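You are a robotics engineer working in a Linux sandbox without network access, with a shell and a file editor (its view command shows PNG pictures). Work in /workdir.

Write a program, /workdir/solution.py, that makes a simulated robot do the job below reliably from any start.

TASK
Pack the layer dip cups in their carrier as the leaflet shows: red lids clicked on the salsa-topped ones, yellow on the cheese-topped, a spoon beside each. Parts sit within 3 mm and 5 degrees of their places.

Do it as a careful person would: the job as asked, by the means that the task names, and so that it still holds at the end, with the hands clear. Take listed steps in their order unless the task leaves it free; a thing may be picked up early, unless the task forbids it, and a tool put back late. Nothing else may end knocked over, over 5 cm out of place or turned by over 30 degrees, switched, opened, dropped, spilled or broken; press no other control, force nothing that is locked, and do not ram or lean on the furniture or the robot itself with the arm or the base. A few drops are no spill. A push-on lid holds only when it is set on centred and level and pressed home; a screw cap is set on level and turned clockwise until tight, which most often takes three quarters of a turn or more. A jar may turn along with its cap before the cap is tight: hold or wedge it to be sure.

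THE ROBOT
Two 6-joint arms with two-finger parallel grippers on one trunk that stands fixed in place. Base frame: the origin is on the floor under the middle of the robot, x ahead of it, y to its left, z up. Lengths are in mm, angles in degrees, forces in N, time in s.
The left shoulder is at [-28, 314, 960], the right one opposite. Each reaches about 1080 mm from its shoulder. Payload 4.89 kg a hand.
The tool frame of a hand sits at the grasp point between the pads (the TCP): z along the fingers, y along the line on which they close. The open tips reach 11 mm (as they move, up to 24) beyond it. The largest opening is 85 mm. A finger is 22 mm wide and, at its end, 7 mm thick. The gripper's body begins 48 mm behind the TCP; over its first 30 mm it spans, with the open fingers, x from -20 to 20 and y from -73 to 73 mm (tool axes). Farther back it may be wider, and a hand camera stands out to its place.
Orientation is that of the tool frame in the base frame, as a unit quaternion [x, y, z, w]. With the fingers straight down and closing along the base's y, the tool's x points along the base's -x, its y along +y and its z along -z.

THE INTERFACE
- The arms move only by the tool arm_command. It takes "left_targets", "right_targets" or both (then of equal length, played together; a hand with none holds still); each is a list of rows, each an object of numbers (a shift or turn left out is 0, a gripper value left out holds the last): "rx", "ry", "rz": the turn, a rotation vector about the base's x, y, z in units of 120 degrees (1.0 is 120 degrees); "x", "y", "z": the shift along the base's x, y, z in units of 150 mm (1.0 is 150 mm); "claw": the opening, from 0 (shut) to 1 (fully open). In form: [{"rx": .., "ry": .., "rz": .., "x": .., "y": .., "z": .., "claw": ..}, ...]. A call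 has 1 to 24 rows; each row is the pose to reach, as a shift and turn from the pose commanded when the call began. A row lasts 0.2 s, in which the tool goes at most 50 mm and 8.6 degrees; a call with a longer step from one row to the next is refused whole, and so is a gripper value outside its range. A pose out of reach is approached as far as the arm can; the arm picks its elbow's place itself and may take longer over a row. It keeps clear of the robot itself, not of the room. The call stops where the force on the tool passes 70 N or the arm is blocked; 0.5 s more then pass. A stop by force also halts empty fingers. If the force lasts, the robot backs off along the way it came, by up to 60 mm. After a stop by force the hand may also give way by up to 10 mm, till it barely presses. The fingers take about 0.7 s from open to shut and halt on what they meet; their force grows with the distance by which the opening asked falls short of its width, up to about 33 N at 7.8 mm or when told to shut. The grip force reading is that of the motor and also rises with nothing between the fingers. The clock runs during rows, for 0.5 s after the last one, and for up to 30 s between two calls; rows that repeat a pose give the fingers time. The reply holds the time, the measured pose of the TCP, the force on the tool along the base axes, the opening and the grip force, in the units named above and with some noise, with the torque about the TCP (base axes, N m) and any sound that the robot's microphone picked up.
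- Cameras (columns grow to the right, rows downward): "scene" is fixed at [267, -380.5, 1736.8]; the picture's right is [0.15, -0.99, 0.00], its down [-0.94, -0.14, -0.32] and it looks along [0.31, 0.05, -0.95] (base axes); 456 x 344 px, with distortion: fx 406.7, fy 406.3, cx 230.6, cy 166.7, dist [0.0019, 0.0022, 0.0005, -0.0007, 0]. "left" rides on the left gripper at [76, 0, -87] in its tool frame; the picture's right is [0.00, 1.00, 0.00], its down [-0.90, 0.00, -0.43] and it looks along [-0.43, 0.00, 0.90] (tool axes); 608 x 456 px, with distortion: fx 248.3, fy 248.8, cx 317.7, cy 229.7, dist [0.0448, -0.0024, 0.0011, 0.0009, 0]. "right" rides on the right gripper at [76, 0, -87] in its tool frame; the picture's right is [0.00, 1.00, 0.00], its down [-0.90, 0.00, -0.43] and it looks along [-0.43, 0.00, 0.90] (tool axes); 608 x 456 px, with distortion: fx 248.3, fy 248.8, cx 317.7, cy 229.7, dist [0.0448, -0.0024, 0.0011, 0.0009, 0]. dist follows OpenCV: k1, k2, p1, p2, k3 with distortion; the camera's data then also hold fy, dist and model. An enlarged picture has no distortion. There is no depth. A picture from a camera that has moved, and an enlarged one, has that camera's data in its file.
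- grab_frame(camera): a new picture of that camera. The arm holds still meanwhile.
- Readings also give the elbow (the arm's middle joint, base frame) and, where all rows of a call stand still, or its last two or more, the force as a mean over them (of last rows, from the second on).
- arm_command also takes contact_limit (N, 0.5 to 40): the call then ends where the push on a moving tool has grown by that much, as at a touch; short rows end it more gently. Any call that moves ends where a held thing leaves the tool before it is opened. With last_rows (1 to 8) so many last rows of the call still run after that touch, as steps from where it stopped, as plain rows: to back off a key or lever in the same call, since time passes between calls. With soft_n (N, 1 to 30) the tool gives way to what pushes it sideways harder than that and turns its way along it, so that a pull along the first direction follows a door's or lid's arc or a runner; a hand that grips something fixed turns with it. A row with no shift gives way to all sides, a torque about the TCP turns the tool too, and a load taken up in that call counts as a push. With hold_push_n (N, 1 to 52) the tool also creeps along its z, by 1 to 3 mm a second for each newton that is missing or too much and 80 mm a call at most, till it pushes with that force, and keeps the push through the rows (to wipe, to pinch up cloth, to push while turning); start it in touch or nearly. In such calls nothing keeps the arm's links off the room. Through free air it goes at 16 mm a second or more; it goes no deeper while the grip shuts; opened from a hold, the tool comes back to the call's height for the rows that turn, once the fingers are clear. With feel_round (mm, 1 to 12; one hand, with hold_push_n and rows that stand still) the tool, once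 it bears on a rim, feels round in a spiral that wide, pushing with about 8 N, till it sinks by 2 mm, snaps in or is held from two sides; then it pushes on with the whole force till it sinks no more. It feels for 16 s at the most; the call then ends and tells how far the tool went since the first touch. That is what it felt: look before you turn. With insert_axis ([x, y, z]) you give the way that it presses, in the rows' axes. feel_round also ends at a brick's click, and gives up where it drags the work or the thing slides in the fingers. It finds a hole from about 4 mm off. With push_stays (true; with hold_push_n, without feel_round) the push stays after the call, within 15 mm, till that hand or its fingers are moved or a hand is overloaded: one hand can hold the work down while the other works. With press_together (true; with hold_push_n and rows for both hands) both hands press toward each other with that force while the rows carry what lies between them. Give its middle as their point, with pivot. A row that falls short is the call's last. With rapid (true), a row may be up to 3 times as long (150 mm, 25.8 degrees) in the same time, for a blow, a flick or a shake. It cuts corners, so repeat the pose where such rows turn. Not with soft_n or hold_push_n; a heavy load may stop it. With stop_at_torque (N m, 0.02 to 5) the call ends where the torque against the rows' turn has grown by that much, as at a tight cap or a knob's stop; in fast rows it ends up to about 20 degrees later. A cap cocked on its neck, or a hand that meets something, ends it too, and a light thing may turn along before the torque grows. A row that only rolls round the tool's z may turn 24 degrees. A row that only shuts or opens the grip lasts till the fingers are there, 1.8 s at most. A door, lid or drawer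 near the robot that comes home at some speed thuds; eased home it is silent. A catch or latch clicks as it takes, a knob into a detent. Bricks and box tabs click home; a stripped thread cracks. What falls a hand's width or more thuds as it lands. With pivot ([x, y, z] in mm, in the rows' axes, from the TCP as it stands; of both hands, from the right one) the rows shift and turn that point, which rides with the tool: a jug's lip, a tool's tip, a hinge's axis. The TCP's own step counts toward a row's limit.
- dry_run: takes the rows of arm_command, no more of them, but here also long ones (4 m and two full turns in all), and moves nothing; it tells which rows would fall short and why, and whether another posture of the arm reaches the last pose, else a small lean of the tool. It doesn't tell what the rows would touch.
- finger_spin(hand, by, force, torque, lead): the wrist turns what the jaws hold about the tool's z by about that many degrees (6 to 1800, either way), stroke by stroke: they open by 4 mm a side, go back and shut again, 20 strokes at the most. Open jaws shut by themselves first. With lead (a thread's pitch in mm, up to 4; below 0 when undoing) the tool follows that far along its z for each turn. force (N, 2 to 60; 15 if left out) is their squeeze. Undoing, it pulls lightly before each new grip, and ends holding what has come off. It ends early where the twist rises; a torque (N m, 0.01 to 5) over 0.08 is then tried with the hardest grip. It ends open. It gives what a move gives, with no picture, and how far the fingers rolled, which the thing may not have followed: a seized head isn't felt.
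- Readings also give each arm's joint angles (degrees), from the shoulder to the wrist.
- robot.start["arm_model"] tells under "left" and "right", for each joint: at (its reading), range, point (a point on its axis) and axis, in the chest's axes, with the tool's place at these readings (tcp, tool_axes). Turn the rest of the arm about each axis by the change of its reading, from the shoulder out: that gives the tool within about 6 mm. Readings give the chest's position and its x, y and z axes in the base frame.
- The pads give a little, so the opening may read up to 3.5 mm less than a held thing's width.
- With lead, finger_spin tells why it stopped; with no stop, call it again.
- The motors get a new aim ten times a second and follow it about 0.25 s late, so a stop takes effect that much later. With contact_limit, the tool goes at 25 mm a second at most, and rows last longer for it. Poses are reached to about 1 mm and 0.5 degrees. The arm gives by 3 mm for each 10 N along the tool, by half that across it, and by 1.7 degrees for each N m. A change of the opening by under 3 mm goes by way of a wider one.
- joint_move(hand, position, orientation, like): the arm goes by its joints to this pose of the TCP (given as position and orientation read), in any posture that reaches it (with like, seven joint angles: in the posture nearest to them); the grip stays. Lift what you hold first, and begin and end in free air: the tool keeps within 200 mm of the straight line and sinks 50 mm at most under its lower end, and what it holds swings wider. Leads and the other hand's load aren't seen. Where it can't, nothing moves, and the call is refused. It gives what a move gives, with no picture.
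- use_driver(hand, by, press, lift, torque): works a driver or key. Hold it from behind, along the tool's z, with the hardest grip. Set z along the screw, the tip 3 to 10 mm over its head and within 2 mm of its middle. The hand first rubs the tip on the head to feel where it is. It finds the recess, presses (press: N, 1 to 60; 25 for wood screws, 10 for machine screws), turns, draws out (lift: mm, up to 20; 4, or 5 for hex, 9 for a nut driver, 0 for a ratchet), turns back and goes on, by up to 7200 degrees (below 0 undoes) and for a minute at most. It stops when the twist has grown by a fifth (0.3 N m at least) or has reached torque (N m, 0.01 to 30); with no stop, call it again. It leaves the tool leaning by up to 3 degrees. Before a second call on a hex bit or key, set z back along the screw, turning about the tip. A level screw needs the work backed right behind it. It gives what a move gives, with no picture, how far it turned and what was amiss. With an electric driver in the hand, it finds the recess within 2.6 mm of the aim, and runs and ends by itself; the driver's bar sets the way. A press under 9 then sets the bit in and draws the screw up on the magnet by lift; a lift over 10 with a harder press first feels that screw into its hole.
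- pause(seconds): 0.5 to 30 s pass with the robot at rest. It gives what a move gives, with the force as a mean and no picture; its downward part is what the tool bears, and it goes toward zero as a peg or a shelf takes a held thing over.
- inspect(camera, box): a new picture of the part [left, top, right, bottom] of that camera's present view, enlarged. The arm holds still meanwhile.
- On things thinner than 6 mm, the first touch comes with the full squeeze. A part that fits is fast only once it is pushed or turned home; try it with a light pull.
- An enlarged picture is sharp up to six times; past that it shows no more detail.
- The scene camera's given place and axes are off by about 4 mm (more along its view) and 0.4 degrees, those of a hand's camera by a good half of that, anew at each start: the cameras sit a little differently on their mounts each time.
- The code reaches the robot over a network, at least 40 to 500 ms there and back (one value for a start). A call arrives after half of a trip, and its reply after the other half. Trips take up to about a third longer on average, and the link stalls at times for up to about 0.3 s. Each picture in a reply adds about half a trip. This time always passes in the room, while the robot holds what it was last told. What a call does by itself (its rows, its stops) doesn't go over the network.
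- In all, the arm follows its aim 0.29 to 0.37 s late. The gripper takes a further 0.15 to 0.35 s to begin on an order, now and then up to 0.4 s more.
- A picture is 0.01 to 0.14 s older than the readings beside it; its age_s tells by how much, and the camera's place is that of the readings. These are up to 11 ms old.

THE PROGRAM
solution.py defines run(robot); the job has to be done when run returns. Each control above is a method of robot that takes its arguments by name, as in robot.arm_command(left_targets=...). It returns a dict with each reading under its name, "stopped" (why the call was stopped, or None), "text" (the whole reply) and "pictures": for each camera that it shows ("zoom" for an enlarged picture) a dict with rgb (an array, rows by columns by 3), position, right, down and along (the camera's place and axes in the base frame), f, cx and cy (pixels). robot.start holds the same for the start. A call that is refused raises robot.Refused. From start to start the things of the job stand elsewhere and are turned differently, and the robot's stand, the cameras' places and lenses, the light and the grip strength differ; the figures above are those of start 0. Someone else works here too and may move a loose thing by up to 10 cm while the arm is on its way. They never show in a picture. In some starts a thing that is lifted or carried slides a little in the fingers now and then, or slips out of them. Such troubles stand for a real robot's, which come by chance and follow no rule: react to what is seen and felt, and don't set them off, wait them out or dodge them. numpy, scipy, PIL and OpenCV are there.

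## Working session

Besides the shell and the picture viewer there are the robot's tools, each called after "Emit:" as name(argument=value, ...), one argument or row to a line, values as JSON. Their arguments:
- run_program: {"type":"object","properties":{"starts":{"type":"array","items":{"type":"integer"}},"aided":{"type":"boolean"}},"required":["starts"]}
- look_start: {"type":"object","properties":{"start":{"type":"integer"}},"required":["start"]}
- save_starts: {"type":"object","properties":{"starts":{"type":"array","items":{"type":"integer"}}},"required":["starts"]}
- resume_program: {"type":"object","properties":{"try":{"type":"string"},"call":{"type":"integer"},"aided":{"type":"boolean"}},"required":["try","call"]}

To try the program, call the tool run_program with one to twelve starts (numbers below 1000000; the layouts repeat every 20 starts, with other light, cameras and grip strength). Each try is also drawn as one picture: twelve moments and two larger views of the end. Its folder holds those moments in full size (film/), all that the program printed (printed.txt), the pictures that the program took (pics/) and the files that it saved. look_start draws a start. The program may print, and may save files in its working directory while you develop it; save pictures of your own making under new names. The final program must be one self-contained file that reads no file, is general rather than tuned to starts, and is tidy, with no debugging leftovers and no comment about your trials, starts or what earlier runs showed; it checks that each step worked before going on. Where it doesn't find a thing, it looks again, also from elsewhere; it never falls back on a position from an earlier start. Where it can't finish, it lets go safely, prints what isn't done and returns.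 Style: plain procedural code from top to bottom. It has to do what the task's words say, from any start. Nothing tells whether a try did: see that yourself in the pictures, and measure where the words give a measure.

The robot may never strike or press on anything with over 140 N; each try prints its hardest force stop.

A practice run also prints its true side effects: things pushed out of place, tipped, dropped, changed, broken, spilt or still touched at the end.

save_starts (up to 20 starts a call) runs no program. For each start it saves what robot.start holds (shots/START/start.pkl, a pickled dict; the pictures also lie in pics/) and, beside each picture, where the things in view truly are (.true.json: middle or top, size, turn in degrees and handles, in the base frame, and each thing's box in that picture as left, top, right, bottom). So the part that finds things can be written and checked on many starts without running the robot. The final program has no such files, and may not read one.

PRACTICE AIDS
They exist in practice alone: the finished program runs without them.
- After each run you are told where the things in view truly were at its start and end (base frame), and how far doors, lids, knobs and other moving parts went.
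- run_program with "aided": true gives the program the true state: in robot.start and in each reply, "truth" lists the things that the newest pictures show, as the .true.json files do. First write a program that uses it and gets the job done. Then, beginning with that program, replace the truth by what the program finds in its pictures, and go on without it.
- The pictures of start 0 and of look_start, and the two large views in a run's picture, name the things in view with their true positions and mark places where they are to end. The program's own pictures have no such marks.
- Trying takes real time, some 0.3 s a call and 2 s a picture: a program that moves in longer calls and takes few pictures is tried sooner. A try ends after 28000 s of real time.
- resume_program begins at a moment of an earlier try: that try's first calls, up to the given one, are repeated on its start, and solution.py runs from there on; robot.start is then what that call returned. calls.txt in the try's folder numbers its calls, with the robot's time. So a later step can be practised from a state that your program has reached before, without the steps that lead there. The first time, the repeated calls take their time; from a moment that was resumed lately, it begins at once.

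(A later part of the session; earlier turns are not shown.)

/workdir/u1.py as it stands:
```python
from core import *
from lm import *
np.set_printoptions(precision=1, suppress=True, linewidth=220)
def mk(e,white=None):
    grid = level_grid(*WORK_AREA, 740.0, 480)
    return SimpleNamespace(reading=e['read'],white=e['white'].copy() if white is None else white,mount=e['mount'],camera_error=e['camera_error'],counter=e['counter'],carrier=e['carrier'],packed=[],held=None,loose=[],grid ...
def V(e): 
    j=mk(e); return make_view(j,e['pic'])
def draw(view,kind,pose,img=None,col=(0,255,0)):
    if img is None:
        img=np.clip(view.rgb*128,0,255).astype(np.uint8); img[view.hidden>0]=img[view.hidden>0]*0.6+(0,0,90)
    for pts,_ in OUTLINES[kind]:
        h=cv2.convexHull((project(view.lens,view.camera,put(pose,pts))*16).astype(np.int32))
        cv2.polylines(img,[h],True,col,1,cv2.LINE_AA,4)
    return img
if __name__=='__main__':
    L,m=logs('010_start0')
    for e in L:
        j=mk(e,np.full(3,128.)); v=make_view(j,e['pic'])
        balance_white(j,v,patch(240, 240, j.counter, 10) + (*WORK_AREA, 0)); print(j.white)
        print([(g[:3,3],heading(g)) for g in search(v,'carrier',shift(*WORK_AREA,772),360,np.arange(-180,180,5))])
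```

```bash
cd /workdir && cat src/g_steps.py
```

```text
# ---------------------------------------------------------------------------- picking up

ATTEMPTS = 10
YAWS, TILTS = range(-90, 121, 15), (0, 12, -12, 24, -24, 35, SLANT)


def holding(job):
    least, most = SIZES[job.held.kind].width
    return least < job.reading["right_finger_gap"] < most


def empty_handed(job):
    return job.reading["right_finger_gap"] < 1


def let_go(job, gap):
    job.held = None
    set_fingers(job, gap)


def close_in(job, thing, tool, gap):
    """Bring the open fingers to a tool pose at a loose thing; False if it is not there."""
    grip = inv(thing.pose) @ tool
    travel(job, tool)
    set_fingers(job, gap)
    for height in (40, 0):
        if not still_there(job, thing):
            return False
        goal = shift(z=height) @ thing.pose @ grip
        settle(job, at_height(goal, hand_pose(job.reading)[2, 3]), np.eye(4), 2.0)
        if move(job, goal, step=5, contact_limit=4):
            look_around(job, thing.kind, thing.pose)
            return False
    if not still_there(job, thing):
        return False
    settle(job, thing.pose @ grip, np.eye(4), 0.8)
    return True


def take(job, kind, pose):
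    """Shut the fingers on the thing at this pose and lift it; False if it is not held then."""
    set_fingers(job, 0)
    tool = hand_pose(job.reading)
    job.held = SimpleNamespace(kind=kind, pose=inv(tool) @ pose, origin=pose)
    job.held.pose[1, 3] = 0
    if holding(job) and not rise(job, 45) and holding(job):
        return True
    if not empty_handed(job):
        move(job, tool, step=3, contact_limit=3)
    let_go(job, SIZES[kind].wide)
    return False


def grips(kind, pose, yaws, tilts):
    """Tool poses that grip a cup or lid across, with the fingertips clear of what it lies on."""
    size, floor = SIZES[kind], body(kind, pose)[:, 2].min()
    point = shift(*put(pose, (0, 0, size.hold)))
    tools = []
    for yaw in yaws:
        for tilt in tilts:
            tips = point @ turn(z=yaw) @ turn(y=tilt) @ DOWN @ shift(z=size.depth)
            lowest = floor + 2 + 11 * np.sin(np.radians(abs(tilt)))
            tools.append(at_height(tips, max(tips[2, 3], lowest)) @ shift(z=-20))
    return tools


def choose_grip(job, thing):
    """A grip on a cup or lid; one that has to be turned far is taken aslant if there is room."""
    kind, pose, gap = thing.kind, thing.pose, SIZES[thing.kind].wide
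    is_level = lean(pose) < 1
    if tipping(pose) > SLANT:
        tools = grips(kind, pose, YAWS if is_level else [heading(pose)], [SLANT])
        for tool, crowded in zip(tools, crowding(job, tools, gap, thing)):
            if crowded < 0.5 and in_reach(job, tool):
                return tool
    yaws = YAWS if is_level else [heading(pose), heading(pose) + 180]
    return choose(job, grips(kind, pose, yaws, TILTS), gap, thing)


def set_down(job, goal):
    """Lower the held thing to a pose till it touches, and let it go."""
    if not empty_handed(job):
        tool = goal @ inv(job.held.pose)
        travel(job, tool)
        move(job, shift(z=-3) @ tool, step=3, contact_limit=3)
    let_go(job, SIZES[job.held.kind].wide)


def set_right(job):
    """Turn the held cup or lid as far toward upright as the grip allows, onto a free spot."""
    kind, size, to_tool = job.held.kind, SIZES[job.held.kind], inv(job.held.pose)
    rest = min(size.rests, key=lambda tip: max(tipping(turn(y=tip) @ to_tool @ DOWN), SLANT + 3))
    resting = tipped_pose(kind, (0, 0, 0), 0, rest)
    resting = shift(z=-body(kind, resting)[:, 2].min()) @ resting
    next_grip = grips(kind, resting, [0], [SLANT if rest else 0])[0]
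    tools = [shift(*spot) @ turn(z=yaw) @ resting @ to_tool
             for spot in free_spots(job) for yaw in range(0, 360, 20)]
    tool = choose(job, tools, size.wide, then=inv(resting @ to_tool) @ next_grip)
    goal = tool @ job.held.pose
    set_down(job, goal)
    job.loose.append(SimpleNamespace(kind=kind, pose=goal, fallen=rest > 0))
    rise(job, 40)


def fetch_round(job, kind):
    """Pick up an upright cup or lid; a fallen one is set right instead, to be fetched again."""
    thing = find_loose(job, kind)
    tool = choose_grip(job, thing)
    if lean(thing.pose) < 1:
        middle, tip = middle_of(kind, thing.pose), tipping(thing.pose)
        thing.pose = tipped_pose(kind, middle, heading(tool), tip)
    if not (close_in(job, thing, tool, SIZES[kind].wide) and take(job, kind, thing.pose)):
        return False
    forget(job, thing)
    if tipping(thing.pose) > 1:
        set_right(job)
    return job.held is not None


def leaning(pose):
    """Poses that a spoon can have in a slot, from its upright pose there."""
    return [pose @ shift(z=12) @ turn(y=angle) @ shift(z=-12) for angle in (3, -3, 0)]


def fetch_spoon(job):
    """Pick a spoon out of the rack by its bowl."""
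    rack = find_loose(job, "rack")
    over = rack.pose @ shift(z=100) @ turn(z=90 if abs(heading(rack.pose) + 90) < 90 else -90)
    travel(job, choose(job, [over @ turn(y=tilt) @ DOWN for tilt in TILTS], SPOON.wide, rack))
    if not still_there(job, rack):
        return False
    slots = spoons_in(rack.view, rack.pose)
    if not slots:
        raise Stuck("no spoon is left in the rack")
    place = shift(slots[0], 0, -RACK_DEPTH)
    bowl = shift(*put(rack.pose @ place, (0, 0, 88))) @ turn(z=heading(over))
    tool = choose(job, [bowl @ turn(y=tilt) @ DOWN for tilt in TILTS[:5]], SPOON.wide, rack)
    travel(job, tool)
    view = look_closely(job, put(rack.pose @ place, (0, 0, 70)), 55)
    facings = [place @ turn(z=yaw) for yaw in (0, 180)]
    shares = [fit(view, "spoon", leaning(rack.pose @ facing), (1, 1, 0, 2, 2, 0), 3)[1]
              for facing in facings]
    if not close_in(job, rack, tool, SPOON.wide):
        return False
    return take(job, "spoon", rack.pose @ facings[np.argmax(shares)])


# ---------------------------------------------------------------------------- packing


def find_tip(view, spoon):
    """A held spoon's pose, shifted to where a view shows its handle end; None if it does not."""
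    side = np.sign(put(inv(spoon), view.camera[:3, 3])[1])
    across, along = np.arange(-5, 5.1, 0.2), np.arange(-15, 30, 0.2)
    pixels = project(view.lens, view.camera, put(spoon, box(across, side * along, [0])))
    rgb = sample(view.rgb, pixels.reshape(len(across), -1, 2))
    teal = rgb @ TEAL[0] > 0.03 * (rgb.mean(axis=2) + 0.2)
    rows = np.flatnonzero(teal.sum(axis=0) >= 7)
    if len(rows) < 15 or rows[-1] == len(along) - 1:
        return None
    middle = np.mean(across[np.nonzero(teal[:, rows[-15:]])[0]])
    return spoon @ shift(middle, side * (along[rows[-1]] - 3.6))


def measure_held(job):
    """See how the held thing sits in the fingers, as it may have slid; returns the view."""
    if not holding(job):
        raise Stuck("it slipped out of the fingers")
    kind, pose = job.held.kind, hand_pose(job.reading) @ job.held.pose
    if kind == "spoon":
        view = look_closely(job, pose[:3, 3], 60)
        pose = find_tip(view, pose)
    else:
        view = look_closely(job, put(pose, (0, 0, SIZES[kind].face)), 65)
        view.hidden[:] = 0
        starts = [pose @ shift(x, 0, z) for z in (0, -7, -14, -21) for x in (0, -7, 7)]
        tilt = 5 if kind in CUPS else 1.5
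        pose, share = fit(view, kind, starts, (5, 3, 6, tilt, tilt, 0), 6)
        pose = pose if share > 0.6 else None
    if pose is not None:
        job.held.pose = inv(view.tool) @ pose
    return view


def bring_over(job, place, yaws, height):
    """Carry the held thing to some mm over its place, given in the carrier's frame.

    Returns the place, turned by the one of these yaws that suits the hand.
    """
    for _ in range(3):
        tools = [job.carrier @ place @ turn(z=yaw) @ inv(job.held.pose) for yaw in yaws]
        tool = choose(job, tools, SIZES[job.held.kind].loose)
        turned = inv(job.carrier) @ tool @ job.held.pose
        travel(job, tool)
        if check_carrier(job, look_closely(job, put(job.carrier, place[:3, 3] / 2), 150)):
            hover = job.carrier @ turned @ shift(z=height + 20)
            if move(job, hover @ inv(job.held.pose), step=5, contact_limit=4):
                raise Stuck("something is in the way")
            measure_held(job)
            settle(job, job.carrier @ turned @ shift(z=height), job.held.pose, 0.6)
            return turned
        find_carrier(job)
    raise Stuck("the carrier cannot be measured")


def lower(job, goal, step, force):
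    """Lower the held thing till it bears with some force; returns its height over the goal."""
    tool = hand_pose(job.reading)
    drop = (tool @ job.held.pose - goal)[2, 3] + 3 + force / 3
    move(job, shift(z=-drop) @ tool, step=step, contact_limit=force)
    return (hand_pose(job.reading) @ job.held.pose - goal)[2, 3]


def feel_in(job, force):
    """Feel round on a rim till the held thing sinks in."""
    job.reading = job.robot.arm_command(right_targets=[{"z": 0.0}] * 2, hold_push_n=force,
                                        feel_round=4, insert_axis=[0.0, 0.0, -1.0])


def seat_cup(job, place):
    """Stand the held cup in its well; False if it does not reach the bottom."""
    place = bring_over(job, place, range(0, 360, 15), SOCKET_DEPTH + 6)
    return abs(lower(job, job.carrier @ place, 2, 3)) < 3


def seat_lid(job, place):
    """Press the held lid on its cup; False if it does not click."""
    place = bring_over(job, place, range(0, 360, 15), CUP_HEIGHT - LID_SEAT + 4)
    lower(job, job.carrier @ place, 1, 15)
    if "snap" not in job.reading["text"]:
        feel_in(job, 20)
    return "snap" in job.reading["text"]


def seat_spoon(job, place):
    """Slide the held spoon's handle into its slot; False if it stays on the rim."""
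    place = bring_over(job, place, [0], SOCKET_DEPTH + 4)
    for attempt in range(4):
        check_carrier(job, measure_held(job))
        settle(job, job.carrier @ place @ shift(z=SOCKET_DEPTH + 3), job.held.pose, 0.35)
        height = lower(job, job.carrier @ place, 1.5, 2.5)
        if height > SOCKET_DEPTH - 6 and attempt > 1:
            feel_in(job, 5)
            height = lower(job, job.carrier @ place, 1.5, 2.5)
        if height < SOCKET_DEPTH - 6:
            return True
        job.held.pose = job.held.pose @ shift(z=SOCKET_DEPTH - height)
        rise(job, 6)
    return False


def check_packed(job, kind, place):
    """Look at a thing that was let go; returns its pose in the carrier if it sits right."""
    goal = job.carrier @ place
    view = look_closely(job, put(goal, (0, 0, SIZES[kind].face)), 110)
    starts = leaning(goal) if kind == "spoon" else [goal]
    pose, share = fit(view, kind, starts, (1.5, 1.5, 2, 2, 2, 0), 4)
    if share < 0.4 or lean(pose) > 5 or norm((pose - goal)[:3, 3]) > 3:
        return None
    check_carrier(job, without(view, [body(kind, pose)], 2.5))
    return inv(job.carrier) @ pose


def put_back(job):
    """Set what is still in the fingers down where it came from, and see where it is then."""
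    kind, origin, count = job.held.kind, job.held.origin, len(job.loose)
    set_down(job, origin)
    look_around(job, kind, origin)
    if kind in SKINS and len(job.loose) == count:
        survey(job, OVERVIEWS[0], kind)


def pack(job, kind, place):
    """Bring a thing to its place in the carrier; returns its pose there, or None."""
    seat = seat_cup if kind in CUPS else seat_lid if kind in LIDS else seat_spoon
    trouble = "it could not be picked up"
    for _ in range(ATTEMPTS):
        try:
            if not job.held and not (fetch_spoon(job) if kind == "spoon" else fetch_round(job, kind)):
                continue
            if not seat(job, place):
                trouble = "it would not go in"
                rise(job, 30)
                continue
            let_go(job, SIZES[kind].loose)
            rise(job, 65)
            pose = check_packed(job, kind, place)
            if pose is not None:
                job.packed.append(SimpleNamespace(kind=kind, pose=pose))
                return pose
            trouble = "it does not sit right"
            break
        except Stuck as error:
            trouble = str(error)
            if isinstance(error, Missing):
                break
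            if job.held and (not holding(job) or tipping(job.held.origin) > 1):
                put_back(job)
    if job.held:
        put_back(job)
    print(f"Not done: a {kind} is not in its place, as {trouble}.")
    return None


def run(robot):
    start = robot.start
    picture = start["pictures"]["right"]
    grid = level_grid(*WORK_AREA, COUNTER_HEIGHT, 480)
    job = SimpleNamespace(
        robot=robot, reading=start, picture=picture, white=np.full(3, 128.0),
        mount=inv(hand_pose(start)) @ given_camera_pose(picture), camera_error=np.eye(4),
        shoulder=np.add(start["chest position"], start["arm_model"]["right"]["point"][0]),
        counter=COUNTER_HEIGHT, grid=grid, clear=np.zeros(grid.shape[:2], bool),
        wall=None, front=None, carrier=None, loose=[], packed=[], held=None)
    try:
        get_ready(job)
        cups = [pack(job, CUPS[x > 0], shift(x, y, -SOCKET_DEPTH)) for x, y in WELLS]
        for (x, y), cup in zip(WELLS, cups):
            if cup is None:
                print(f"Not done: a {LIDS[x > 0]} has no cup to go on.")
            else:
                top = put(cup, (0, 0, TOPPING_HEIGHT))
                pack(job, LIDS[x > 0], shift(top[0], top[1], LID_SEAT - SOCKET_DEPTH))
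        for x, y in SLOTS:
            pack(job, "spoon", shift(x, y, -SOCKET_DEPTH))
        travel(job, OVERVIEWS[1])
    except Stuck as error:
        print(f"Not done: the packing was given up, as {error}.")
```

```bash
cd /workdir && cat src/f_finding.py
```

```text
# ---------------------------------------------------------------------------- finding

COUNTER_HEIGHT = 740.0  # roughly; it is measured before the work begins
OVERVIEWS = [shift(345, -290, 1290) @ turn(y=-9) @ DOWN,
             shift(560, -250, 1200) @ turn(y=15) @ DOWN,
             shift(480, -80, 1220) @ turn(z=-25) @ turn(y=-5) @ DOWN,
             shift(680, -200, 1180) @ turn(z=60) @ turn(y=20) @ DOWN]
LEVEL = (4, 4, 0, 0, 0, 0)  # freedom of a round thing that stands on the counter
LEVEL_TURNING = (5, 5, 0, 0, 0, 3)


def balance_white(job, view, points):
    """Take the most common colour at these points of the counter as neutral."""
    pixels = project(view.lens, view.camera, points)[None]
    colours = sample(view.rgb, pixels)[sample(view.hidden, pixels, 1) == 0] + 0.01
    tints = np.log(colours) @ np.array([[1, -1, 0], [0, -1, 1], [0, 0.2, 0]]).T
    alike = cdist(tints, tints) < 0.04
    colour = np.median(colours[alike[np.argmax(alike.sum(axis=1))]], axis=0)
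    job.white = job.white * colour
    view.rgb /= colour


def carrier_body(job):
    return put(job.carrier, box((-112, 112), (-84, 84), (-CARRIER_HEIGHT, 0)))


def without_contents(job, view):
    """A view with the packed and the held things left out."""
    bodies = [body(thing.kind, job.carrier @ thing.pose) for thing in job.packed]
    if job.held:
        bodies.append(body(job.held.kind, view.tool @ job.held.pose))
    return without(view, bodies, 2.5)


def find_carrier(job):
    """Look for the carrier from one overview after another; returns the view that shows it."""
    for overview in OVERVIEWS:
        travel(job, shift(*overview[:3, 3]) @ level_with(job, overview))
        view = look(job)
        if job.carrier is None:
            balance_white(job, view, patch(240, 240, job.counter, 10) + (*WORK_AREA, 0))
            yaws = np.arange(-180, 180, 5)
        else:
            yaws = heading(job.carrier) + np.arange(-80, 81, 5)
        top = shift(*WORK_AREA, job.counter + CARRIER_HEIGHT)
        for guess in search(view, "carrier", top, 360, yaws):
            pose, share = fit(look_closely(job, guess[:3, 3], 190), "carrier", [guess],
                              LEVEL_TURNING, 10)
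            if share > 0.3:
                job.carrier = pose
                return view
    raise Missing("the carrier is not to be seen")


def level_with(job, overview):
    """The tool's orientation for an overview; a hand that holds something keeps its own."""
    pose = hand_pose(job.reading) if job.held else overview
    return shift(*-pose[:3, 3]) @ pose


def check_carrier(job, view):
    """Measure the carrier again in a view; False if it is no longer about where it was."""
    pose, share = fit(without_contents(job, view), "carrier", [job.carrier], LEVEL_TURNING, 5)
    if share > 0.55:
        job.carrier = pose
    return share > 0.55


def note_counter(job, view):
    """Mark where a view shows the counter bare, and find the wall and the front edge by it."""
    job.clear |= colour_map(view, job.grid)[0]["counter"]
    row, column = np.round((job.carrier[:2, 3] - job.grid[0, 0, :2]) / CELL).astype(int)
    span = int(200 / CELL)
    across = job.clear[max(row - span, 0):row + span, :column].mean(axis=0)
    along = job.clear[:row, max(column - span, 0):column + span].mean(axis=1)
    job.wall = job.grid[0, np.flatnonzero(np.r_[True, across < 0.12])[-1], 1]
    job.front = job.grid[np.argmax(along > 0.6), 0, 0] + 10


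def calibrate(job):
    """Measure the camera's error on its mount, and the counter's height, on the carrier."""
    views = []
    for yaw, tilt, distance in ((0, 15, 360), (0, -10, 340), (75, 10, 340), (-75, 10, 340),
                                (-20, 5, 300)):
        sight = turn(z=yaw) @ turn(y=tilt) @ DOWN @ job.mount @ turn(x=7)
        camera = shift(*(job.carrier - sight)[:3, 3]) @ sight @ shift(z=-distance)
        tool = camera @ turn(x=-7) @ inv(job.mount)
        if in_reach(job, tool):
            travel(job, tool)
            note_counter(job, look(job))
            views.append(look_closely(job, job.carrier[:3, 3], 150))
    if len(views) < 3:
        return False
    pose, share, error = fit_pose(views, OUTLINES["carrier"], job.carrier, (5, 5, 8, 0, 0, 3), 8, 3)
    if share > 0.8:
        job.carrier, job.camera_error = pose, job.camera_error @ error
        job.counter = pose[2, 3] - CARRIER_HEIGHT
    return share > 0.8


def spoons_in(view, rack):
    """The rack's slots over which a view shows a spoon."""
    slots = []
    for x in RACK_SLOTS:
        grids = [level_grid(*put(rack, (x, 0, z)), 6) for z in (30, 45, 60, 70)]
        if all(colour_map(view, grid)[0]["teal"].any() for grid in grids):
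            slots.append(x)
    return slots


def fit_loose(job, view, kind, guess, reach):
    """The pose of a thing on the counter near a guess, or None if a view does not show it."""
    if kind == "rack":
        guess = at_height(guess, job.counter + RACK_HEIGHT)
        starts = [guess @ shift(x) for x in (0, 15, -15, 30, -30, 45, -45)]
        pose, share = fit(view, kind, starts, LEVEL_TURNING, reach, 0.9)
        corners = project(view.lens, view.camera, put(pose, OUTLINES[kind][0][0]))
        whole = np.all((corners > 0) & (corners < view.rgb.shape[1::-1]))
        return pose if whole and share > 0.78 else None
    pose, share = fit(view, kind, [at_height(guess, job.counter)], LEVEL, reach)
    return pose if share > (0.66 if kind in LIDS else 0.52) else None


def fit_fallen(job, view, kind, guesses, expected):
    """The pose of a fallen cup or lid near one of these guesses, or None if it does not show.

    What its look leaves open is taken from the expected pose.
    """
    (*middle, yaw, tip), share = match_skin(job, view, kind, guesses)
    if share < (0.9 if kind in LIDS else 0.62):
        return None
    if tip in (0, 180):
        yaw = heading(expected)
    if kind in LIDS and tip in (0, 180):
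        upright = tipped_pose(kind, middle, yaw, 0)
        tip = 0 if fit(view, kind, [upright], (2, 2, 3, 0, 0, 0), 4)[1] > 0.66 else 180
    elif kind in LIDS and tipped_pose(kind, middle, yaw, tip)[:3, 2] @ expected[:3, 2] < 0:
        yaw, tip = yaw + 180, 180 - tip
    return tipped_pose(kind, middle, yaw, tip)


def note_loose(job, view, around, half):
    """List the cups, the lids and the rack that a view shows within half mm of a pose."""
    view = without(without_contents(job, view), [carrier_body(job)], 0)
    for kind in CUPS + LIDS + ("rack",):
        is_rack = kind == "rack"
        level = at_height(around, job.counter + RACK_HEIGHT * is_rack)
        for guess in search(view, kind, level, half, np.arange(-180, 0, 5) if is_rack else (0,)):
            pose = fit_loose(job, view, kind, guess, 10)
            if pose is not None:
                job.loose = [thing for thing in job.loose if apart(thing.pose, pose) > 40
                             and not thing.kind == kind == "rack"]
                job.loose.append(SimpleNamespace(kind=kind, pose=pose, fallen=False))
                job.clear |= footprint(job, put(pose, TOPS[kind]))


def note_fallen(job, view, kind, around, half):
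    """List a cup or lid that a view shows tipped over, or on the carrier, near a pose."""
    known = [body(thing.kind, thing.pose) for thing in job.loose if thing.kind in SKINS]
    known += [body(thing.kind, job.carrier @ thing.pose) for thing in job.packed
              if kind in CUPS or thing.kind in LIDS]
    view = without(view, known, 2.5)
    near = job.clear & (norm(job.grid[..., :2] - around[:2, 3], axis=2) < 1.5 * half)
    cells = []
    for height in (10, 25, 50, 80):
        grid = job.grid + (0, 0, height)
        masks = colour_map(view, grid)[0]
        cells += list(grid[near & (masks[SKINS[kind][0][1]] | masks[SKINS[kind][-1][1]])])
    if len(cells) > 40:
        chance = np.random.default_rng(0)
        guesses = np.c_[chance.choice(cells, 4000), chance.uniform(0, (360, 180), (4000, 2))]
        pose = fit_fallen(job, view, kind, guesses, np.eye(4))
        if pose is not None:
            job.loose.append(SimpleNamespace(kind=kind, pose=pose, fallen=True))


def note_things(job, view, around, half, wanted):
    """List the loose things that a view shows near a pose, and a fallen one of a wanted kind."""
    note_loose(job, view, around, half)
    if wanted in SKINS:
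        note_fallen(job, view, wanted, around, half)


def footprint(job, points):
    """The cells of the counter's map under and just around a thing."""
    cells = np.round((points[:, :2] - job.grid[0, 0, :2]) / CELL).astype(np.int32)
    hull = cv2.convexHull(cells[:, ::-1].copy())
    mask = cv2.fillConvexPoly(np.zeros(job.clear.shape, np.uint8), hull, 1)
    return cv2.dilate(mask, np.ones((9, 9))) > 0


def survey(job, overview, wanted=None):
    """Look over the work area from one overview, piece by piece."""
    travel(job, overview)
    note_counter(job, look(job))
    for x, y, z in box((-230, 0, 230), (-200, 0, 200), [job.counter]) + (*WORK_AREA, 0):
        note_things(job, look_closely(job, (x, y, z), 210), shift(x, y, z), 210, wanted)


def find_loose(job, kind):
    """A loose thing of a kind, looked for from one overview after another if none is known."""
    for overview in [None] + OVERVIEWS:
        if overview is not None:
            survey(job, overview, kind)
        things = [thing for thing in job.loose if thing.kind == kind]
        if things:
            return min(things, key=lambda thing: apart(thing.pose, hand_pose(job.reading)))
    raise Missing(f"no {kind} is to be seen")


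def look_around(job, kind, pose):
    """Go up, and list anew what lies near the pose that a thing had."""
    travel(job, hand_pose(job.reading))
    note_things(job, look(job), pose, 150, kind)


def forget(job, thing):
    job.loose = [other for other in job.loose if other is not thing]


def still_there(job, thing):
    """Measure a loose thing again from nearby; if it has been moved, look around for it."""
    kind, before = thing.kind, thing.pose
    if thing.fallen:
        view = look_closely(job, middle_of(kind, before), 80)
        guess = [*middle_of(kind, before), heading(before), tipping(before)]
        pose = fit_fallen(job, view, kind, np.array([guess]), before)
    else:
        height, half = (20, 120) if kind == "rack" else (SIZES[kind].face, 70)
        view = look_closely(job, put(before, (0, 0, height)), half)
        pose = fit_loose(job, view, kind, before, 6)
    if pose is None:
        forget(job, thing)
        look_around(job, kind, before)
        return False
    thing.pose, thing.view = pose, view
    return norm(turn_between(before, pose)) < 20


def get_ready(job):
    """Park the left hand, then find the carrier, the camera's error and the loose things."""
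    left = hand_pose(job.reading, "left")
    for pose in (at_height(left, 1130), shift(400, 330, 1130) @ DOWN):
        if move(job, pose, hand="left"):
            raise Stuck("the left arm cannot move aside")
    for _ in range(3):
        view = find_carrier(job)
        balance_white(job, view, put(job.carrier, frame(140, 112, -CARRIER_HEIGHT)))
        job.clear |= footprint(job, carrier_body(job))
        note_counter(job, view)
        if calibrate(job):
            survey(job, OVERVIEWS[0])
            return
    raise Stuck("the carrier cannot be measured")
```

```bash
cd /workdir && cat src/d_vision.py
```

```text
# ---------------------------------------------------------------------------- seeing

CELL = 3.0  # mm to a cell of the maps


def given_camera_pose(picture):
    axes = np.column_stack([picture["right"], picture["down"], picture["along"]])
    pose = shift(*picture["position"])
    pose[:3, :3] = Rotation.from_matrix(axes).as_matrix()
    return pose


def lens_matrix(picture):
    return np.array([[picture["f"], 0, picture["cx"]],
                     [0, picture.get("fy", picture["f"]), picture["cy"]],
                     [0, 0, 1.0]])


def make_view(job, picture):
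    """A hand camera picture without distortion or colour cast, and where it was taken."""
    lens, rgb = lens_matrix(picture), picture["rgb"]
    filled = np.full(rgb.shape[:2], 255, np.uint8)
    if "dist" in picture:
        rgb, filled = (cv2.undistort(image, lens, np.array(picture["dist"], float))
                       for image in (rgb, filled))
    given = given_camera_pose(picture)
    view = SimpleNamespace(rgb=(rgb / job.white).astype(np.float32), lens=lens,
                           camera=given @ job.camera_error, tool=given @ inv(job.mount))
    gap = job.reading["right_finger_gap"]
    hand = [put(view.tool, box(*edges)) for edges in hand_boxes(gap)]
    view.hidden = cover(view, hand, 0.6) | (filled < 255)
    return view


def look(job):
    return make_view(job, job.robot.grab_frame(camera="right")["pictures"]["right"])


def look_closely(job, point, half):
    """An enlarged view of what lies within about half mm of a point."""
    local = put(inv(hand_pose(job.reading) @ job.mount), point)
    local[2] = max(local[2], 30)
    lens, distortion = lens_matrix(job.picture), np.array(job.picture["dist"], float)
    pixel = cv2.projectPoints(local[None], np.zeros(3), np.zeros(3), lens, distortion)[0][0, 0]
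    size = np.array(job.picture["rgb"].shape[1::-1])
    extent = size * np.clip(half * lens[0, 0] / local[2] / size[0], 1 / 12, 0.49)
    pixel = np.clip(pixel, extent, size - extent)
    edges = [int(value) for value in (*(pixel - extent), *(pixel + extent))]
    return make_view(job, job.robot.inspect(camera="right", box=edges)["pictures"]["zoom"])


def project(lens, camera, points):
    local = (np.atleast_2d(points) - camera[:3, 3]) @ camera[:3, :3]
    return local[:, :2] / np.maximum(local[:, 2:], 3.0) * np.diag(lens)[:2] + lens[:2, 2]


def cover(view, bodies, margin):
    """Mask of the pixels that these convex bodies hide, grown by about margin mm."""
    mask = np.zeros(view.rgb.shape[:2], np.uint8)
    for points in bodies:
        depth = (points - view.camera[:3, 3]) @ view.camera[:3, 2]
        if depth.max() > 5:
            pixels = project(view.lens, view.camera, points).round().astype(np.int32)
            hull = cv2.convexHull(pixels)
            width = 2 * margin * view.lens[0, 0] / max(depth.mean(), 50)
            cv2.fillConvexPoly(mask, hull, 1)
            cv2.polylines(mask, [hull], True, 1, int(width) + 1)
    return mask


def without(view, bodies, margin):
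    """The same view with these bodies left out."""
    return SimpleNamespace(**{**vars(view), "hidden": view.hidden | cover(view, bodies, margin)})


def sample(image, pixels, outside=0):
    pixels = pixels.astype(np.float32)
    return cv2.remap(image, pixels[..., 0], pixels[..., 1], cv2.INTER_LINEAR,
                     borderValue=(outside,) * 4)


def level_grid(x, y, z, half):
    """The cells of a square map, with rows along x and columns along y."""
    steps = np.arange(-half, half + 1, CELL)
    return box(x + steps, y + steps, [z]).reshape(len(steps), -1, 3)


def colour_map(view, grid):
    """Which cells of a map the view shows, and which have the colour of which surface."""
    pixels = project(view.lens, view.camera, grid.reshape(-1, 3)).reshape(*grid.shape[:2], 2)
    rgb = sample(view.rgb, pixels)
    hue, saturation, value = cv2.split(cv2.cvtColor(rgb, cv2.COLOR_RGB2HSV))
    hue = (hue + 40) % 360 - 40
    warmth = (rgb[..., 0] - rgb[..., 2]) / np.maximum(value, 0.01)
    gold = rgb @ (0.5, 0.5, -1.2)
    gold_around = cv2.morphologyEx(gold, cv2.MORPH_CLOSE, np.ones((7, 7)))
    paleness = np.clip(100 * rgb.min(axis=2), 0, 255).astype(np.uint8)

    def band(low, high, least, most=1.0):
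        return ((hue > low) & (hue <= high) & (saturation > least) & (saturation <= most)
                & (value > 0.15))

    seen = sample(view.hidden, pixels, 1) == 0
    masks = {"card": band(22, 35, 0.40, 0.61) & (value > 0.5),
             "red": band(-15, 16, 0.22),
             "golden": band(27, 54, 0.33),
             "yellow": band(35, 56, 0.4) | band(27, 56, 0.65),
             "green": band(60, 125, 0.16),
             "pepper": band(20, 110, 0.2),
             "olive": (gold < 0.65 * gold_around) & (gold_around > 0.15),
             "teal": band(135, 190, 0.2),
             "white": (saturation < 0.15) & (paleness > 1.25 * cv2.medianBlur(paleness, 61)),
             "counter": (saturation < 0.1) & (warmth < 0.045) & (value > 0.45) & (value < 1.5)}
    masks.update({"not " + name: ~mask for name, mask in masks.items()})
    return {name: mask & seen for name, mask in masks.items()}, seen


def search(view, kind, around, half, yaws=(0,)):
    """Level poses within half mm of a pose, and at its height, where a kind of thing shows.

    The best match comes first.
    """
    x, y, z = around[:3, 3]
    border = int(max(norm(zone[0][:, :2], axis=1).max() for zone in PATTERNS[kind]) / CELL) + 1
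    maps = {height: colour_map(view, level_grid(x, y, z + height, half + border * CELL))
            for height in {zone[0][0, 2] for zone in PATTERNS[kind]}}
    totals = 0.0
    for points, colours, least in PATTERNS[kind]:
        masks, seen = maps[points[0, 2]]
        shown = np.any([masks[name] for name in colours], axis=0)
        shares = []
        for yaw in yaws:
            cells = np.round(put(turn(z=yaw), points)[:, :2] / CELL).astype(int) + border
            stamp = np.zeros((2 * border + 1,) * 2, np.float32)
            np.add.at(stamp, tuple(cells.T), 1 / len(cells))
            hits, looks = (cv2.matchTemplate(layer.astype(np.float32), stamp, cv2.TM_CCORR)
                           for layer in (shown, seen))
            shares.append(hits / np.maximum(looks, 0.75))
        totals = totals + np.where(np.array(shares) > least - 1e-3, shares, -np.inf)

    grid = level_grid(x, y, z, half)
    poses = []
    while totals.max() > 0:
        which, row, column = np.unravel_index(np.argmax(totals), totals.shape)
        poses.append(shift(*grid[row, column]) @ turn(z=yaws[which]))
        totals[:, norm(grid - grid[row, column], axis=2) < border * CELL] = -np.inf
    return poses


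def find_edges(view, outlines, pose, reach):
    """Search up to reach mm across the outlines, as they look at this pose, for their edges.

    Returns points on the model, outward normals, the pixels found and their weights.
    """
    found = []
    for points, (weights, floor) in outlines:
        placed = put(pose, points)
        corners = project(view.lens, view.camera, placed)
        start = cv2.convexHull(corners.astype(np.float32), returnPoints=False)[:, 0]
        end = np.roll(start, -1)
        sides = corners[end] - corners[start]
        lengths = np.maximum(norm(sides, axis=1), 1e-6)
        passed = np.cumsum(lengths)
        along = np.linspace(0, passed[-1], int(np.clip(passed[-1] / 4, 16, 300)), endpoint=False)
        side = np.searchsorted(passed, along)
        share = (1 - (passed[side] - along) / lengths[side])[:, None]
        model = points[start[side]] * (1 - share) + points[end[side]] * share
        normals = np.c_[sides[side, 1], -sides[side, 0]] / lengths[side, None]
        pixels = project(view.lens, view.camera, put(pose, model))

        scale = view.lens[0, 0] / norm(placed.mean(axis=0) - view.camera[:3, 3])
        span = max(int(round(reach * scale)), 2)
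        offsets = np.arange(-span - 2.0, span + 2.5)
        across = pixels[:, None] + normals[:, None] * offsets[None, :, None]
        contrast = cv2.GaussianBlur(np.maximum(view.rgb @ np.float32(weights), floor), (0, 0), 0.8)
        profile = sample(contrast, across)
        drop = profile[:, :-2] - profile[:, 2:]
        blocked = sample(view.hidden, across, 1) > 0
        drop[blocked[:, :-2] | blocked[:, 2:]] = 0
        nearness = 1 - 0.4 * (offsets[2:-2] / span) ** 2
        best = np.argmax(drop[:, 1:-1] * nearness, axis=1) + 1
        before, peak, after = (drop[np.arange(len(best)), best + k] for k in (-1, 0, 1))
        between = 0.5 * (after - before) / np.maximum(2 * peak - before - after, 1e-6)
        step = offsets[best + 1] + np.clip(between, -0.5, 0.5)
        seen = ~blocked[:, span:span + 5].any(axis=1)
        strength = np.clip((peak - 0.015) / 0.04, 0, 1)
        found.append([a[seen] for a in (model, normals, pixels + normals * step[:, None], strength)])
    return [np.concatenate(column) for column in zip(*found)]


def fit_pose(views, outlines, pose, freedom, reach, camera_freedom=0.0):
    """Move a pose until its outlines lie on the edges in the views.

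    freedom holds the expected errors along and about the pose's own axes (0 is fixed).
    With camera_freedom the camera's error on its mount is solved for as well.
    Returns the pose, the share of the visible outline that fits and the camera's correction.
    """
    spread = np.r_[freedom, camera_freedom * np.array([1, 1, 1, 0.1, 0.1, 0.1])]
    free = spread > 0
    values = np.zeros(12)

    def unpack(chosen):
        values[free] = chosen * spread[free]
        return pose @ nudge(values[:6]), nudge(values[6:])

    def misses(chosen):
        moved, correction = unpack(chosen)
        return np.concatenate([
            np.sum((project(view.lens, view.camera @ correction, put(moved, model)) - pixels)
                   * normals, axis=1) for view, (model, normals, pixels, _) in zip(views, edges)])

    chosen = np.zeros(free.sum())
    for span in (reach, reach, reach / 2, max(reach / 4, 0.8), 0.8):
        moved, correction = unpack(chosen)
        edges = [find_edges(SimpleNamespace(**{**vars(view), "camera": view.camera @ correction}),
                            outlines, moved, span) for view in views]
        strength = np.concatenate([edge[3] for edge in edges])
        if len(strength) < 12:
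            return pose, 0.0, np.eye(4)
        pixel = norm(moved[:3, 3] - views[0].camera[:3, 3]) / views[0].lens[0, 0]
        for slack in np.maximum(np.array([0.6, 0.3, 0.15]) * span / pixel, 0.6):
            weight = np.sqrt(strength / (1 + (misses(chosen) / slack) ** 2) ** 2) / 3
            chosen = least_squares(lambda v: np.r_[misses(v) * weight, v], chosen,
                                   max_nfev=3).x
    support = np.mean((np.abs(misses(chosen)) < max(1.0, 0.35 / pixel)) & (strength > 0.3))
    moved, correction = unpack(chosen)
    return moved, support, correction


def fit(view, kind, starts, freedom, reach, enough=0.8):
    """The best fit of a kind of thing from several starting poses, and its share."""
    best = starts[0], 0.0
    for start in starts:
        toward = put(inv(start), view.camera[:3, 3])
        facing = turn(z=np.degrees(np.arctan2(toward[1], toward[0])) if kind in CUPS else 0)
        pose, share, _ = fit_pose([view], OUTLINES[kind], start @ facing, freedom, reach)
        if share > best[1]:
            best = pose @ inv(facing), share
        if share > enough:
            break
    return best


def agreement(view, kind, middles, turns):
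    """For each pose, how large a thing's skin looks, how much shows and how much has its colour."""
    matrices = turns.transpose(0, 2, 1)
    totals = 0.0
    for (points, normals), colour in SKINS[kind]:
        placed = (points - (0, 0, SIZES[kind].middle)) @ matrices + middles[:, None]
        rays = view.camera[:3, 3] - placed
        area = np.maximum(np.sum(normals @ matrices * rays, axis=2), 0) / norm(rays, axis=2) ** 3
        masks, seen = colour_map(view, placed)
        totals = totals + np.sum([area, area * seen, area * masks[colour]], axis=2)
    return totals


def match_skin(job, view, kind, guesses):
    """Vary the best guesses again and again, till a thing's skin matches the view.

    A guess holds the thing's middle, its heading and its tipping. The thing bears on the
    counter unless it is over the carrier, and most likely it lies in one of its ways of resting.
    Returns the best guess and the share of the skin that has its colour.
    """
    size, chance = SIZES[kind], np.random.default_rng(0)
    for spread in np.r_[np.geomspace(4, 0.3, 15), 0]:
        tips = np.clip(guesses[:, 4], 0, 180)
        rests = np.take(size.rests, np.abs(tips[:, None] - size.rests).argmin(axis=1))
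        guesses[:, 4] = np.where(np.abs(tips - rests) < 10, rests, tips)
        turns = Rotation.from_euler("ZY", guesses[:, 3:], degrees=True).as_matrix()
        low = job.counter - (turns[:, 2] @ (size.edge - (0, 0, size.middle)).T).min(axis=1)
        over = np.all(np.abs(put(inv(job.carrier), guesses[:, :3])[:, :2]) < (112, 84), axis=1)
        guesses[:, 2] = np.clip(guesses[:, 2], low, low + 85 * over)
        area, seen, agreeing = agreement(view, kind, guesses[:, :3], turns)
        scores = (2 * agreeing - seen) * np.where(guesses[:, 4] == rests, 1.1, 1)
        best = np.resize(np.argsort(-scores)[:20], 300)
        guesses = guesses[best]
        steps = chance.normal(0, spread, (280, 6))
        guesses[20:, :3] += (guesses[20:, :3] - view.camera[:3, 3]) * steps[:, 5:] / 100
        guesses[20:] += steps[:, :5] * (1, 1, 1, 4, 3)
    return guesses[0], (agreeing / np.maximum(seen, 0.75 * area))[best[0]]
```

```bash
cd /workdir && awk '$1>95 && $1<175' runs/015_start23/out.txt | cut -c1-200; grep -c -E "skin|set_right" runs/015_start*/out.txt; cat show.py ev.py
```

```text
  97.4   check_packed salsa cup <[-40.  39. -28.] h-0 l0.0>
  97.4     fit salsa cup <[ 728.  -219.9  744.8] h-99 l0.7> share 0.89 err [-0.9 -0.5  0.8] truetilt 0 pic27
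  97.4     fit carrier <[ 683.1 -253.1  772.2] h-99 l0.0> share 1.00 err [ 0.1 -0.1  0.2] truetilt 0 dyaw -0 pic27
  97.4   -> <[-40.   39.  -27.5] h-0 l0.7>
  97.4 -> <[-40.   39.  -27.5] h-0 l0.7>
  97.4 pack salsa cup <[-40. -39. -28.] h-0 l0.0>
  97.4   fetch_round salsa cup
  97.4     choose <[792.5 -50.3 799.2] h60 l0.0>
  97.4     close_in salsa cup <[792.5 -50.3 799.2] h60 l0.0> 70
 103.8       fit salsa cup <[790.6 -49.7 740.2] h60 l0.0> share 0.90 err [-0.4  0.3  0.2] truetilt 0 pic28
 105.7       settle miss [0.  0.4 0. ]
 111.5       fit salsa cup <[790.5 -50.  740.2] h60 l0.0> share 0.86 err [-0.5 -0.   0.2] truetilt 0 pic29
 113.4       settle miss [-0.3 -0.6 -0.5]
 116.2       fit salsa cup <[790.8 -50.1 740.2] h60 l0.0> share 0.86 err [-0.2 -0.1  0.2] truetilt 0 pic30
 118.0       settle miss [ 0.6  0.4 -0.5]
 118.0     -> True
 118.0     take salsa cup <[790.8 -50.1 740.2] h60 l0.0>
 122.4     -> True gap 50.4
 122.4   -> True
 122.4   seat_cup <[-40. -39. -28.] h-0 l0.0>
 122.4     choose <[ 650.3 -207.6  803.8] h21 l0.2>
 128.0     fit carrier <[ 682.9 -253.1  772.2] h-99 l0.0> share 0.93 err [-0.1 -0.1  0.2] truetilt 0 dyaw -0 pic31
 133.6     fit salsa cup <[ 657.1 -206.1  765.2] h21 l4.0> share 0.44 err [ 3.4  3.3 -6.9] truetilt 11 pic32
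 133.6     held [-0.5  0.  59.6] [-0.1  0.2 -0.1] gap 50.4 err [-5.5  1.4 25. ] truetilt 11 pic32
 133.6     NOTE stopped in row 2 (right hand): the force on the tool changed by as much as was asked; the commanded pose now lies on the row's line, as far along as the tool got [0.0, 0.8, -0.7]
 136.0     settle miss [  0.1   0.4 -17.9]
 136.0     NOTE stopped in row 3 (right hand): the force on the tool changed by as much as was asked; the commanded pose now lies on the row's line, as far along as the tool got [0.0, 0.1, 1.0]
 137.4     lower 51.90
 137.4   -> False
 139.2   seat_cup <[-40. -39. -28.] h-0 l0.0>
 139.2     choose <[ 650.1 -207.6  803.8] h21 l0.2>
 142.7     fit carrier <[ 683.  -253.3  772.2] h-99 l0.0> share 0.93 err [ 0.  -0.3  0.2] truetilt 0 dyaw -0 pic33
 148.5     fit salsa cup <[ 657.1 -205.8  766.3] h21 l4.0> share 0.45 err [ 3.5  2.6 -5.8] truetilt 11 pic34
 148.5     held [-0.5  0.  59.6] [-0.1  0.2 -0.1] gap 50.4 err [-5.5  0.8 26. ] truetilt 11 pic34
 148.5     NOTE stopped in row 3 (right hand): the force on the tool changed by as much as was asked; the commanded pose now lies on the row's line, as far along as the tool got [0.2, 0.8, 0.2]
 150.9     settle miss [  0.3  -0.4 -18.2]
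 150.9     NOTE stopped in row 3 (right hand): the force on the tool changed by as much as was asked; the commanded pose now lies on the row's line, as far along as the tool got [-0.1, -0.7, -0.5]
 152.3     lower 52.10
 152.3   -> False
 154.1   seat_cup <[-40. -39. -28.] h-0 l0.0>
 154.1     choose <[ 650.2 -207.7  803.8] h21 l0.2>
 157.6     fit carrier <[ 683.  -253.1  772.2] h-99 l0.0> share 0.93 err [-1.  -0.1  0.2] truetilt 0 dyaw -0 pic35
 163.2     fit salsa cup <[ 658.7 -205.3  765.9] h21 l4.1> share 0.45 err [ 3.1  3.1 -6.2] truetilt 11 pic36
 163.2     held [-0.5  0.  59.6] [-0.1  0.2 -0.1] gap 50.4 err [-5.8  1.3 25.7] truetilt 11 pic36
 163.2     NOTE stopped in row 2 (right hand): the force on the tool changed by as much as was asked; the commanded pose now lies on the row's line, as far along as the tool got [0.1, -0.5, -0.4]
 166.1     settle miss [ -1.6  -0.7 -18.9]
 166.1     NOTE stopped in row 3 (right hand): the force on the tool changed by as much as was asked; the commanded pose now lies on the row's line, as far along as the tool got [0.6, 0.1, 0.8]
 167.6     lower 52.70
 167.6   -> False
 169.3   seat_cup <[-40. -39. -28.] h-0 l0.0>
 169.3     choose <[ 650.1 -207.5  803.8] h21 l0.2>
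 172.9     fit carrier <[ 683.2 -253.   772.2] h-99 l0.0> share 0.92 err [-0.8 -0.   0.2] truetilt 0 dyaw -0 pic37
runs/015_start15/out.txt:0
runs/015_start21/out.txt:0
runs/015_start23/out.txt:1
runs/015_start29/out.txt:0
runs/015_start3/out.txt:0
from u1 import *
import sys
run=sys.argv[1]; ids=[int(a) for a in sys.argv[2:]]
L,m=logs(run); ims=[]
for i in ids:
    e=L[i]; v=V(e); img=np.clip(v.rgb*128,0,255).astype(np.uint8); img[v.hidden>0]=img[v.hidden>0]*0.8+(0,0,50)
    for f in e.get('fits',[]): draw(v,f[0],f[1],img,(0,255,0) if f[2]>.55 else (255,0,255))
    ims.append(img)
sheet(ims,2 if len(ims)<5 else 3,1 if len(ims)<5 else .75,labels=ids)
import sys,re,glob
for d in sorted(sum([glob.glob(f'runs/{a}*') for a in sys.argv[1:]],[]),key=lambda s:(s[:8],int(s.split('start')[1].split('_')[0]))):
    try: L=open(d+'/out.txt').read().split('\n')
    except: continue
    ev=[];cur='';n=0;last=None
    for i,l in enumerate(L):
        t=l[:6].strip(); b=l[6:].strip()
        if b.startswith('pack '): n+=1; cur=f'#{n}'
        e=None
        if b.startswith('STUCK'): e=b[:60]
        elif b.startswith('NOTE') and 'snap' not in b and 'as much as was asked' not in b: e=re.sub(r'\(right hand\)|stopped in','',b[5:70])
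        elif b.startswith('-> False'): e='F'+str((len(l)-len(l[6:].lstrip())-7)//2)+b[8:]
        elif b.startswith('survey') and n: e='survey'
        elif b.startswith('feel_in'): e='feel'
        elif b.startswith('lower') and float(b.split()[1])>3: e='rim'
        elif b.startswith('held') and 'truetilt' in b:
            tt=float(re.search(r'truetilt (\S+)',b)[1]); er=[float(x) for x in re.search(r'err \[(.*?)\]',b)[1].split()]
            if tt>3 or max(map(abs,er))>2.5: e=f'HELD tilt{tt:.0f} {er} {b.split()[-1]}'
        elif b.startswith('fit') and 'truetilt' in b and 'spoon' not in b and 'rack' not in b and n:
            tt=float(re.search(r'truetilt (\S+)',b)[1]); sh=float(re.search(r'share (\S+)',b)[1])
            er=[float(x) for x in re.search(r'err \[(.*?)\]',b)[1].split()]
            if tt>3 and max(map(abs,er))<40: e=f'tilt{tt:.0f}'
            elif sh>.55 and max(map(abs,er))>2.5 and 'survey' not in ' '.join(ev[-3:]): e=f'ERR {b[4:14]} {er} {b.split()[-1]}'
        elif b.startswith('CHECK') or b.startswith('Traceback'): e=b[:28]
        if e and e!=last: ev.append(f'{cur}@{t[:-2]} {e}')
        if e: last=e
    print(d[5:],' | '.join(ev[:14]+(['...']+ev[-1:] if len(ev)>14 else [])))
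```

```bash
cd /workdir && python show.py 015_start23 30 31 32 && cat u1.py lm.py | head -80
```

```text
from core import *
from lm import *
np.set_printoptions(precision=1, suppress=True, linewidth=220)
def mk(e,white=None):
    grid = level_grid(*WORK_AREA, 740.0, 480)
    return SimpleNamespace(reading=e['read'],white=e['white'].copy() if white is None else white,mount=e['mount'],camera_error=e['camera_error'],counter=e['counter'],carrier=e['carrier'],packed=[],held=None,loose=[],grid=grid,clear=np.zeros(grid.shape[:2],bool))
def V(e): 
    j=mk(e); return make_view(j,e['pic'])
def draw(view,kind,pose,img=None,col=(0,255,0)):
    if img is None:
        img=np.clip(view.rgb*128,0,255).astype(np.uint8); img[view.hidden>0]=img[view.hidden>0]*0.6+(0,0,90)
    for pts,_ in OUTLINES[kind]:
        h=cv2.convexHull((project(view.lens,view.camera,put(pose,pts))*16).astype(np.int32))
        cv2.polylines(img,[h],True,col,1,cv2.LINE_AA,4)
    return img
if __name__=='__main__':
    L,m=logs('010_start0')
    for e in L:
        j=mk(e,np.full(3,128.)); v=make_view(j,e['pic'])
        balance_white(j,v,patch(240, 240, j.counter, 10) + (*WORK_AREA, 0)); print(j.white)
        print([(g[:3,3],heading(g)) for g in search(v,'carrier',shift(*WORK_AREA,772),360,np.arange(-180,180,5))])
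import pickle,sys,numpy as np,cv2,glob
from PIL import Image
def logs(run): return pickle.load(open(glob.glob(f'runs/{run}/log.pkl')[0],'rb'))
def sheet(ims,cols,scale=1,name='m.png',labels=None):
    w,h=int(608*scale),int(456*scale)
    W=np.zeros((h*((len(ims)+cols-1)//cols),w*cols,3),np.uint8)
    for i,im in enumerate(ims):
        im=np.ascontiguousarray(im[::-1,::-1]); f=min(w/im.shape[1],h/im.shape[0])
        im=cv2.resize(im,(int(im.shape[1]*f),int(im.shape[0]*f)),interpolation=cv2.INTER_AREA)
        if labels: cv2.putText(im,str(labels[i]),(4,14),0,.45,(0,255,255),1)
        W[(i//cols)*h:(i//cols)*h+im.shape[0],(i%cols)*w:(i%cols)*w+im.shape[1]]=im
    Image.fromarray(W).save(name)
```

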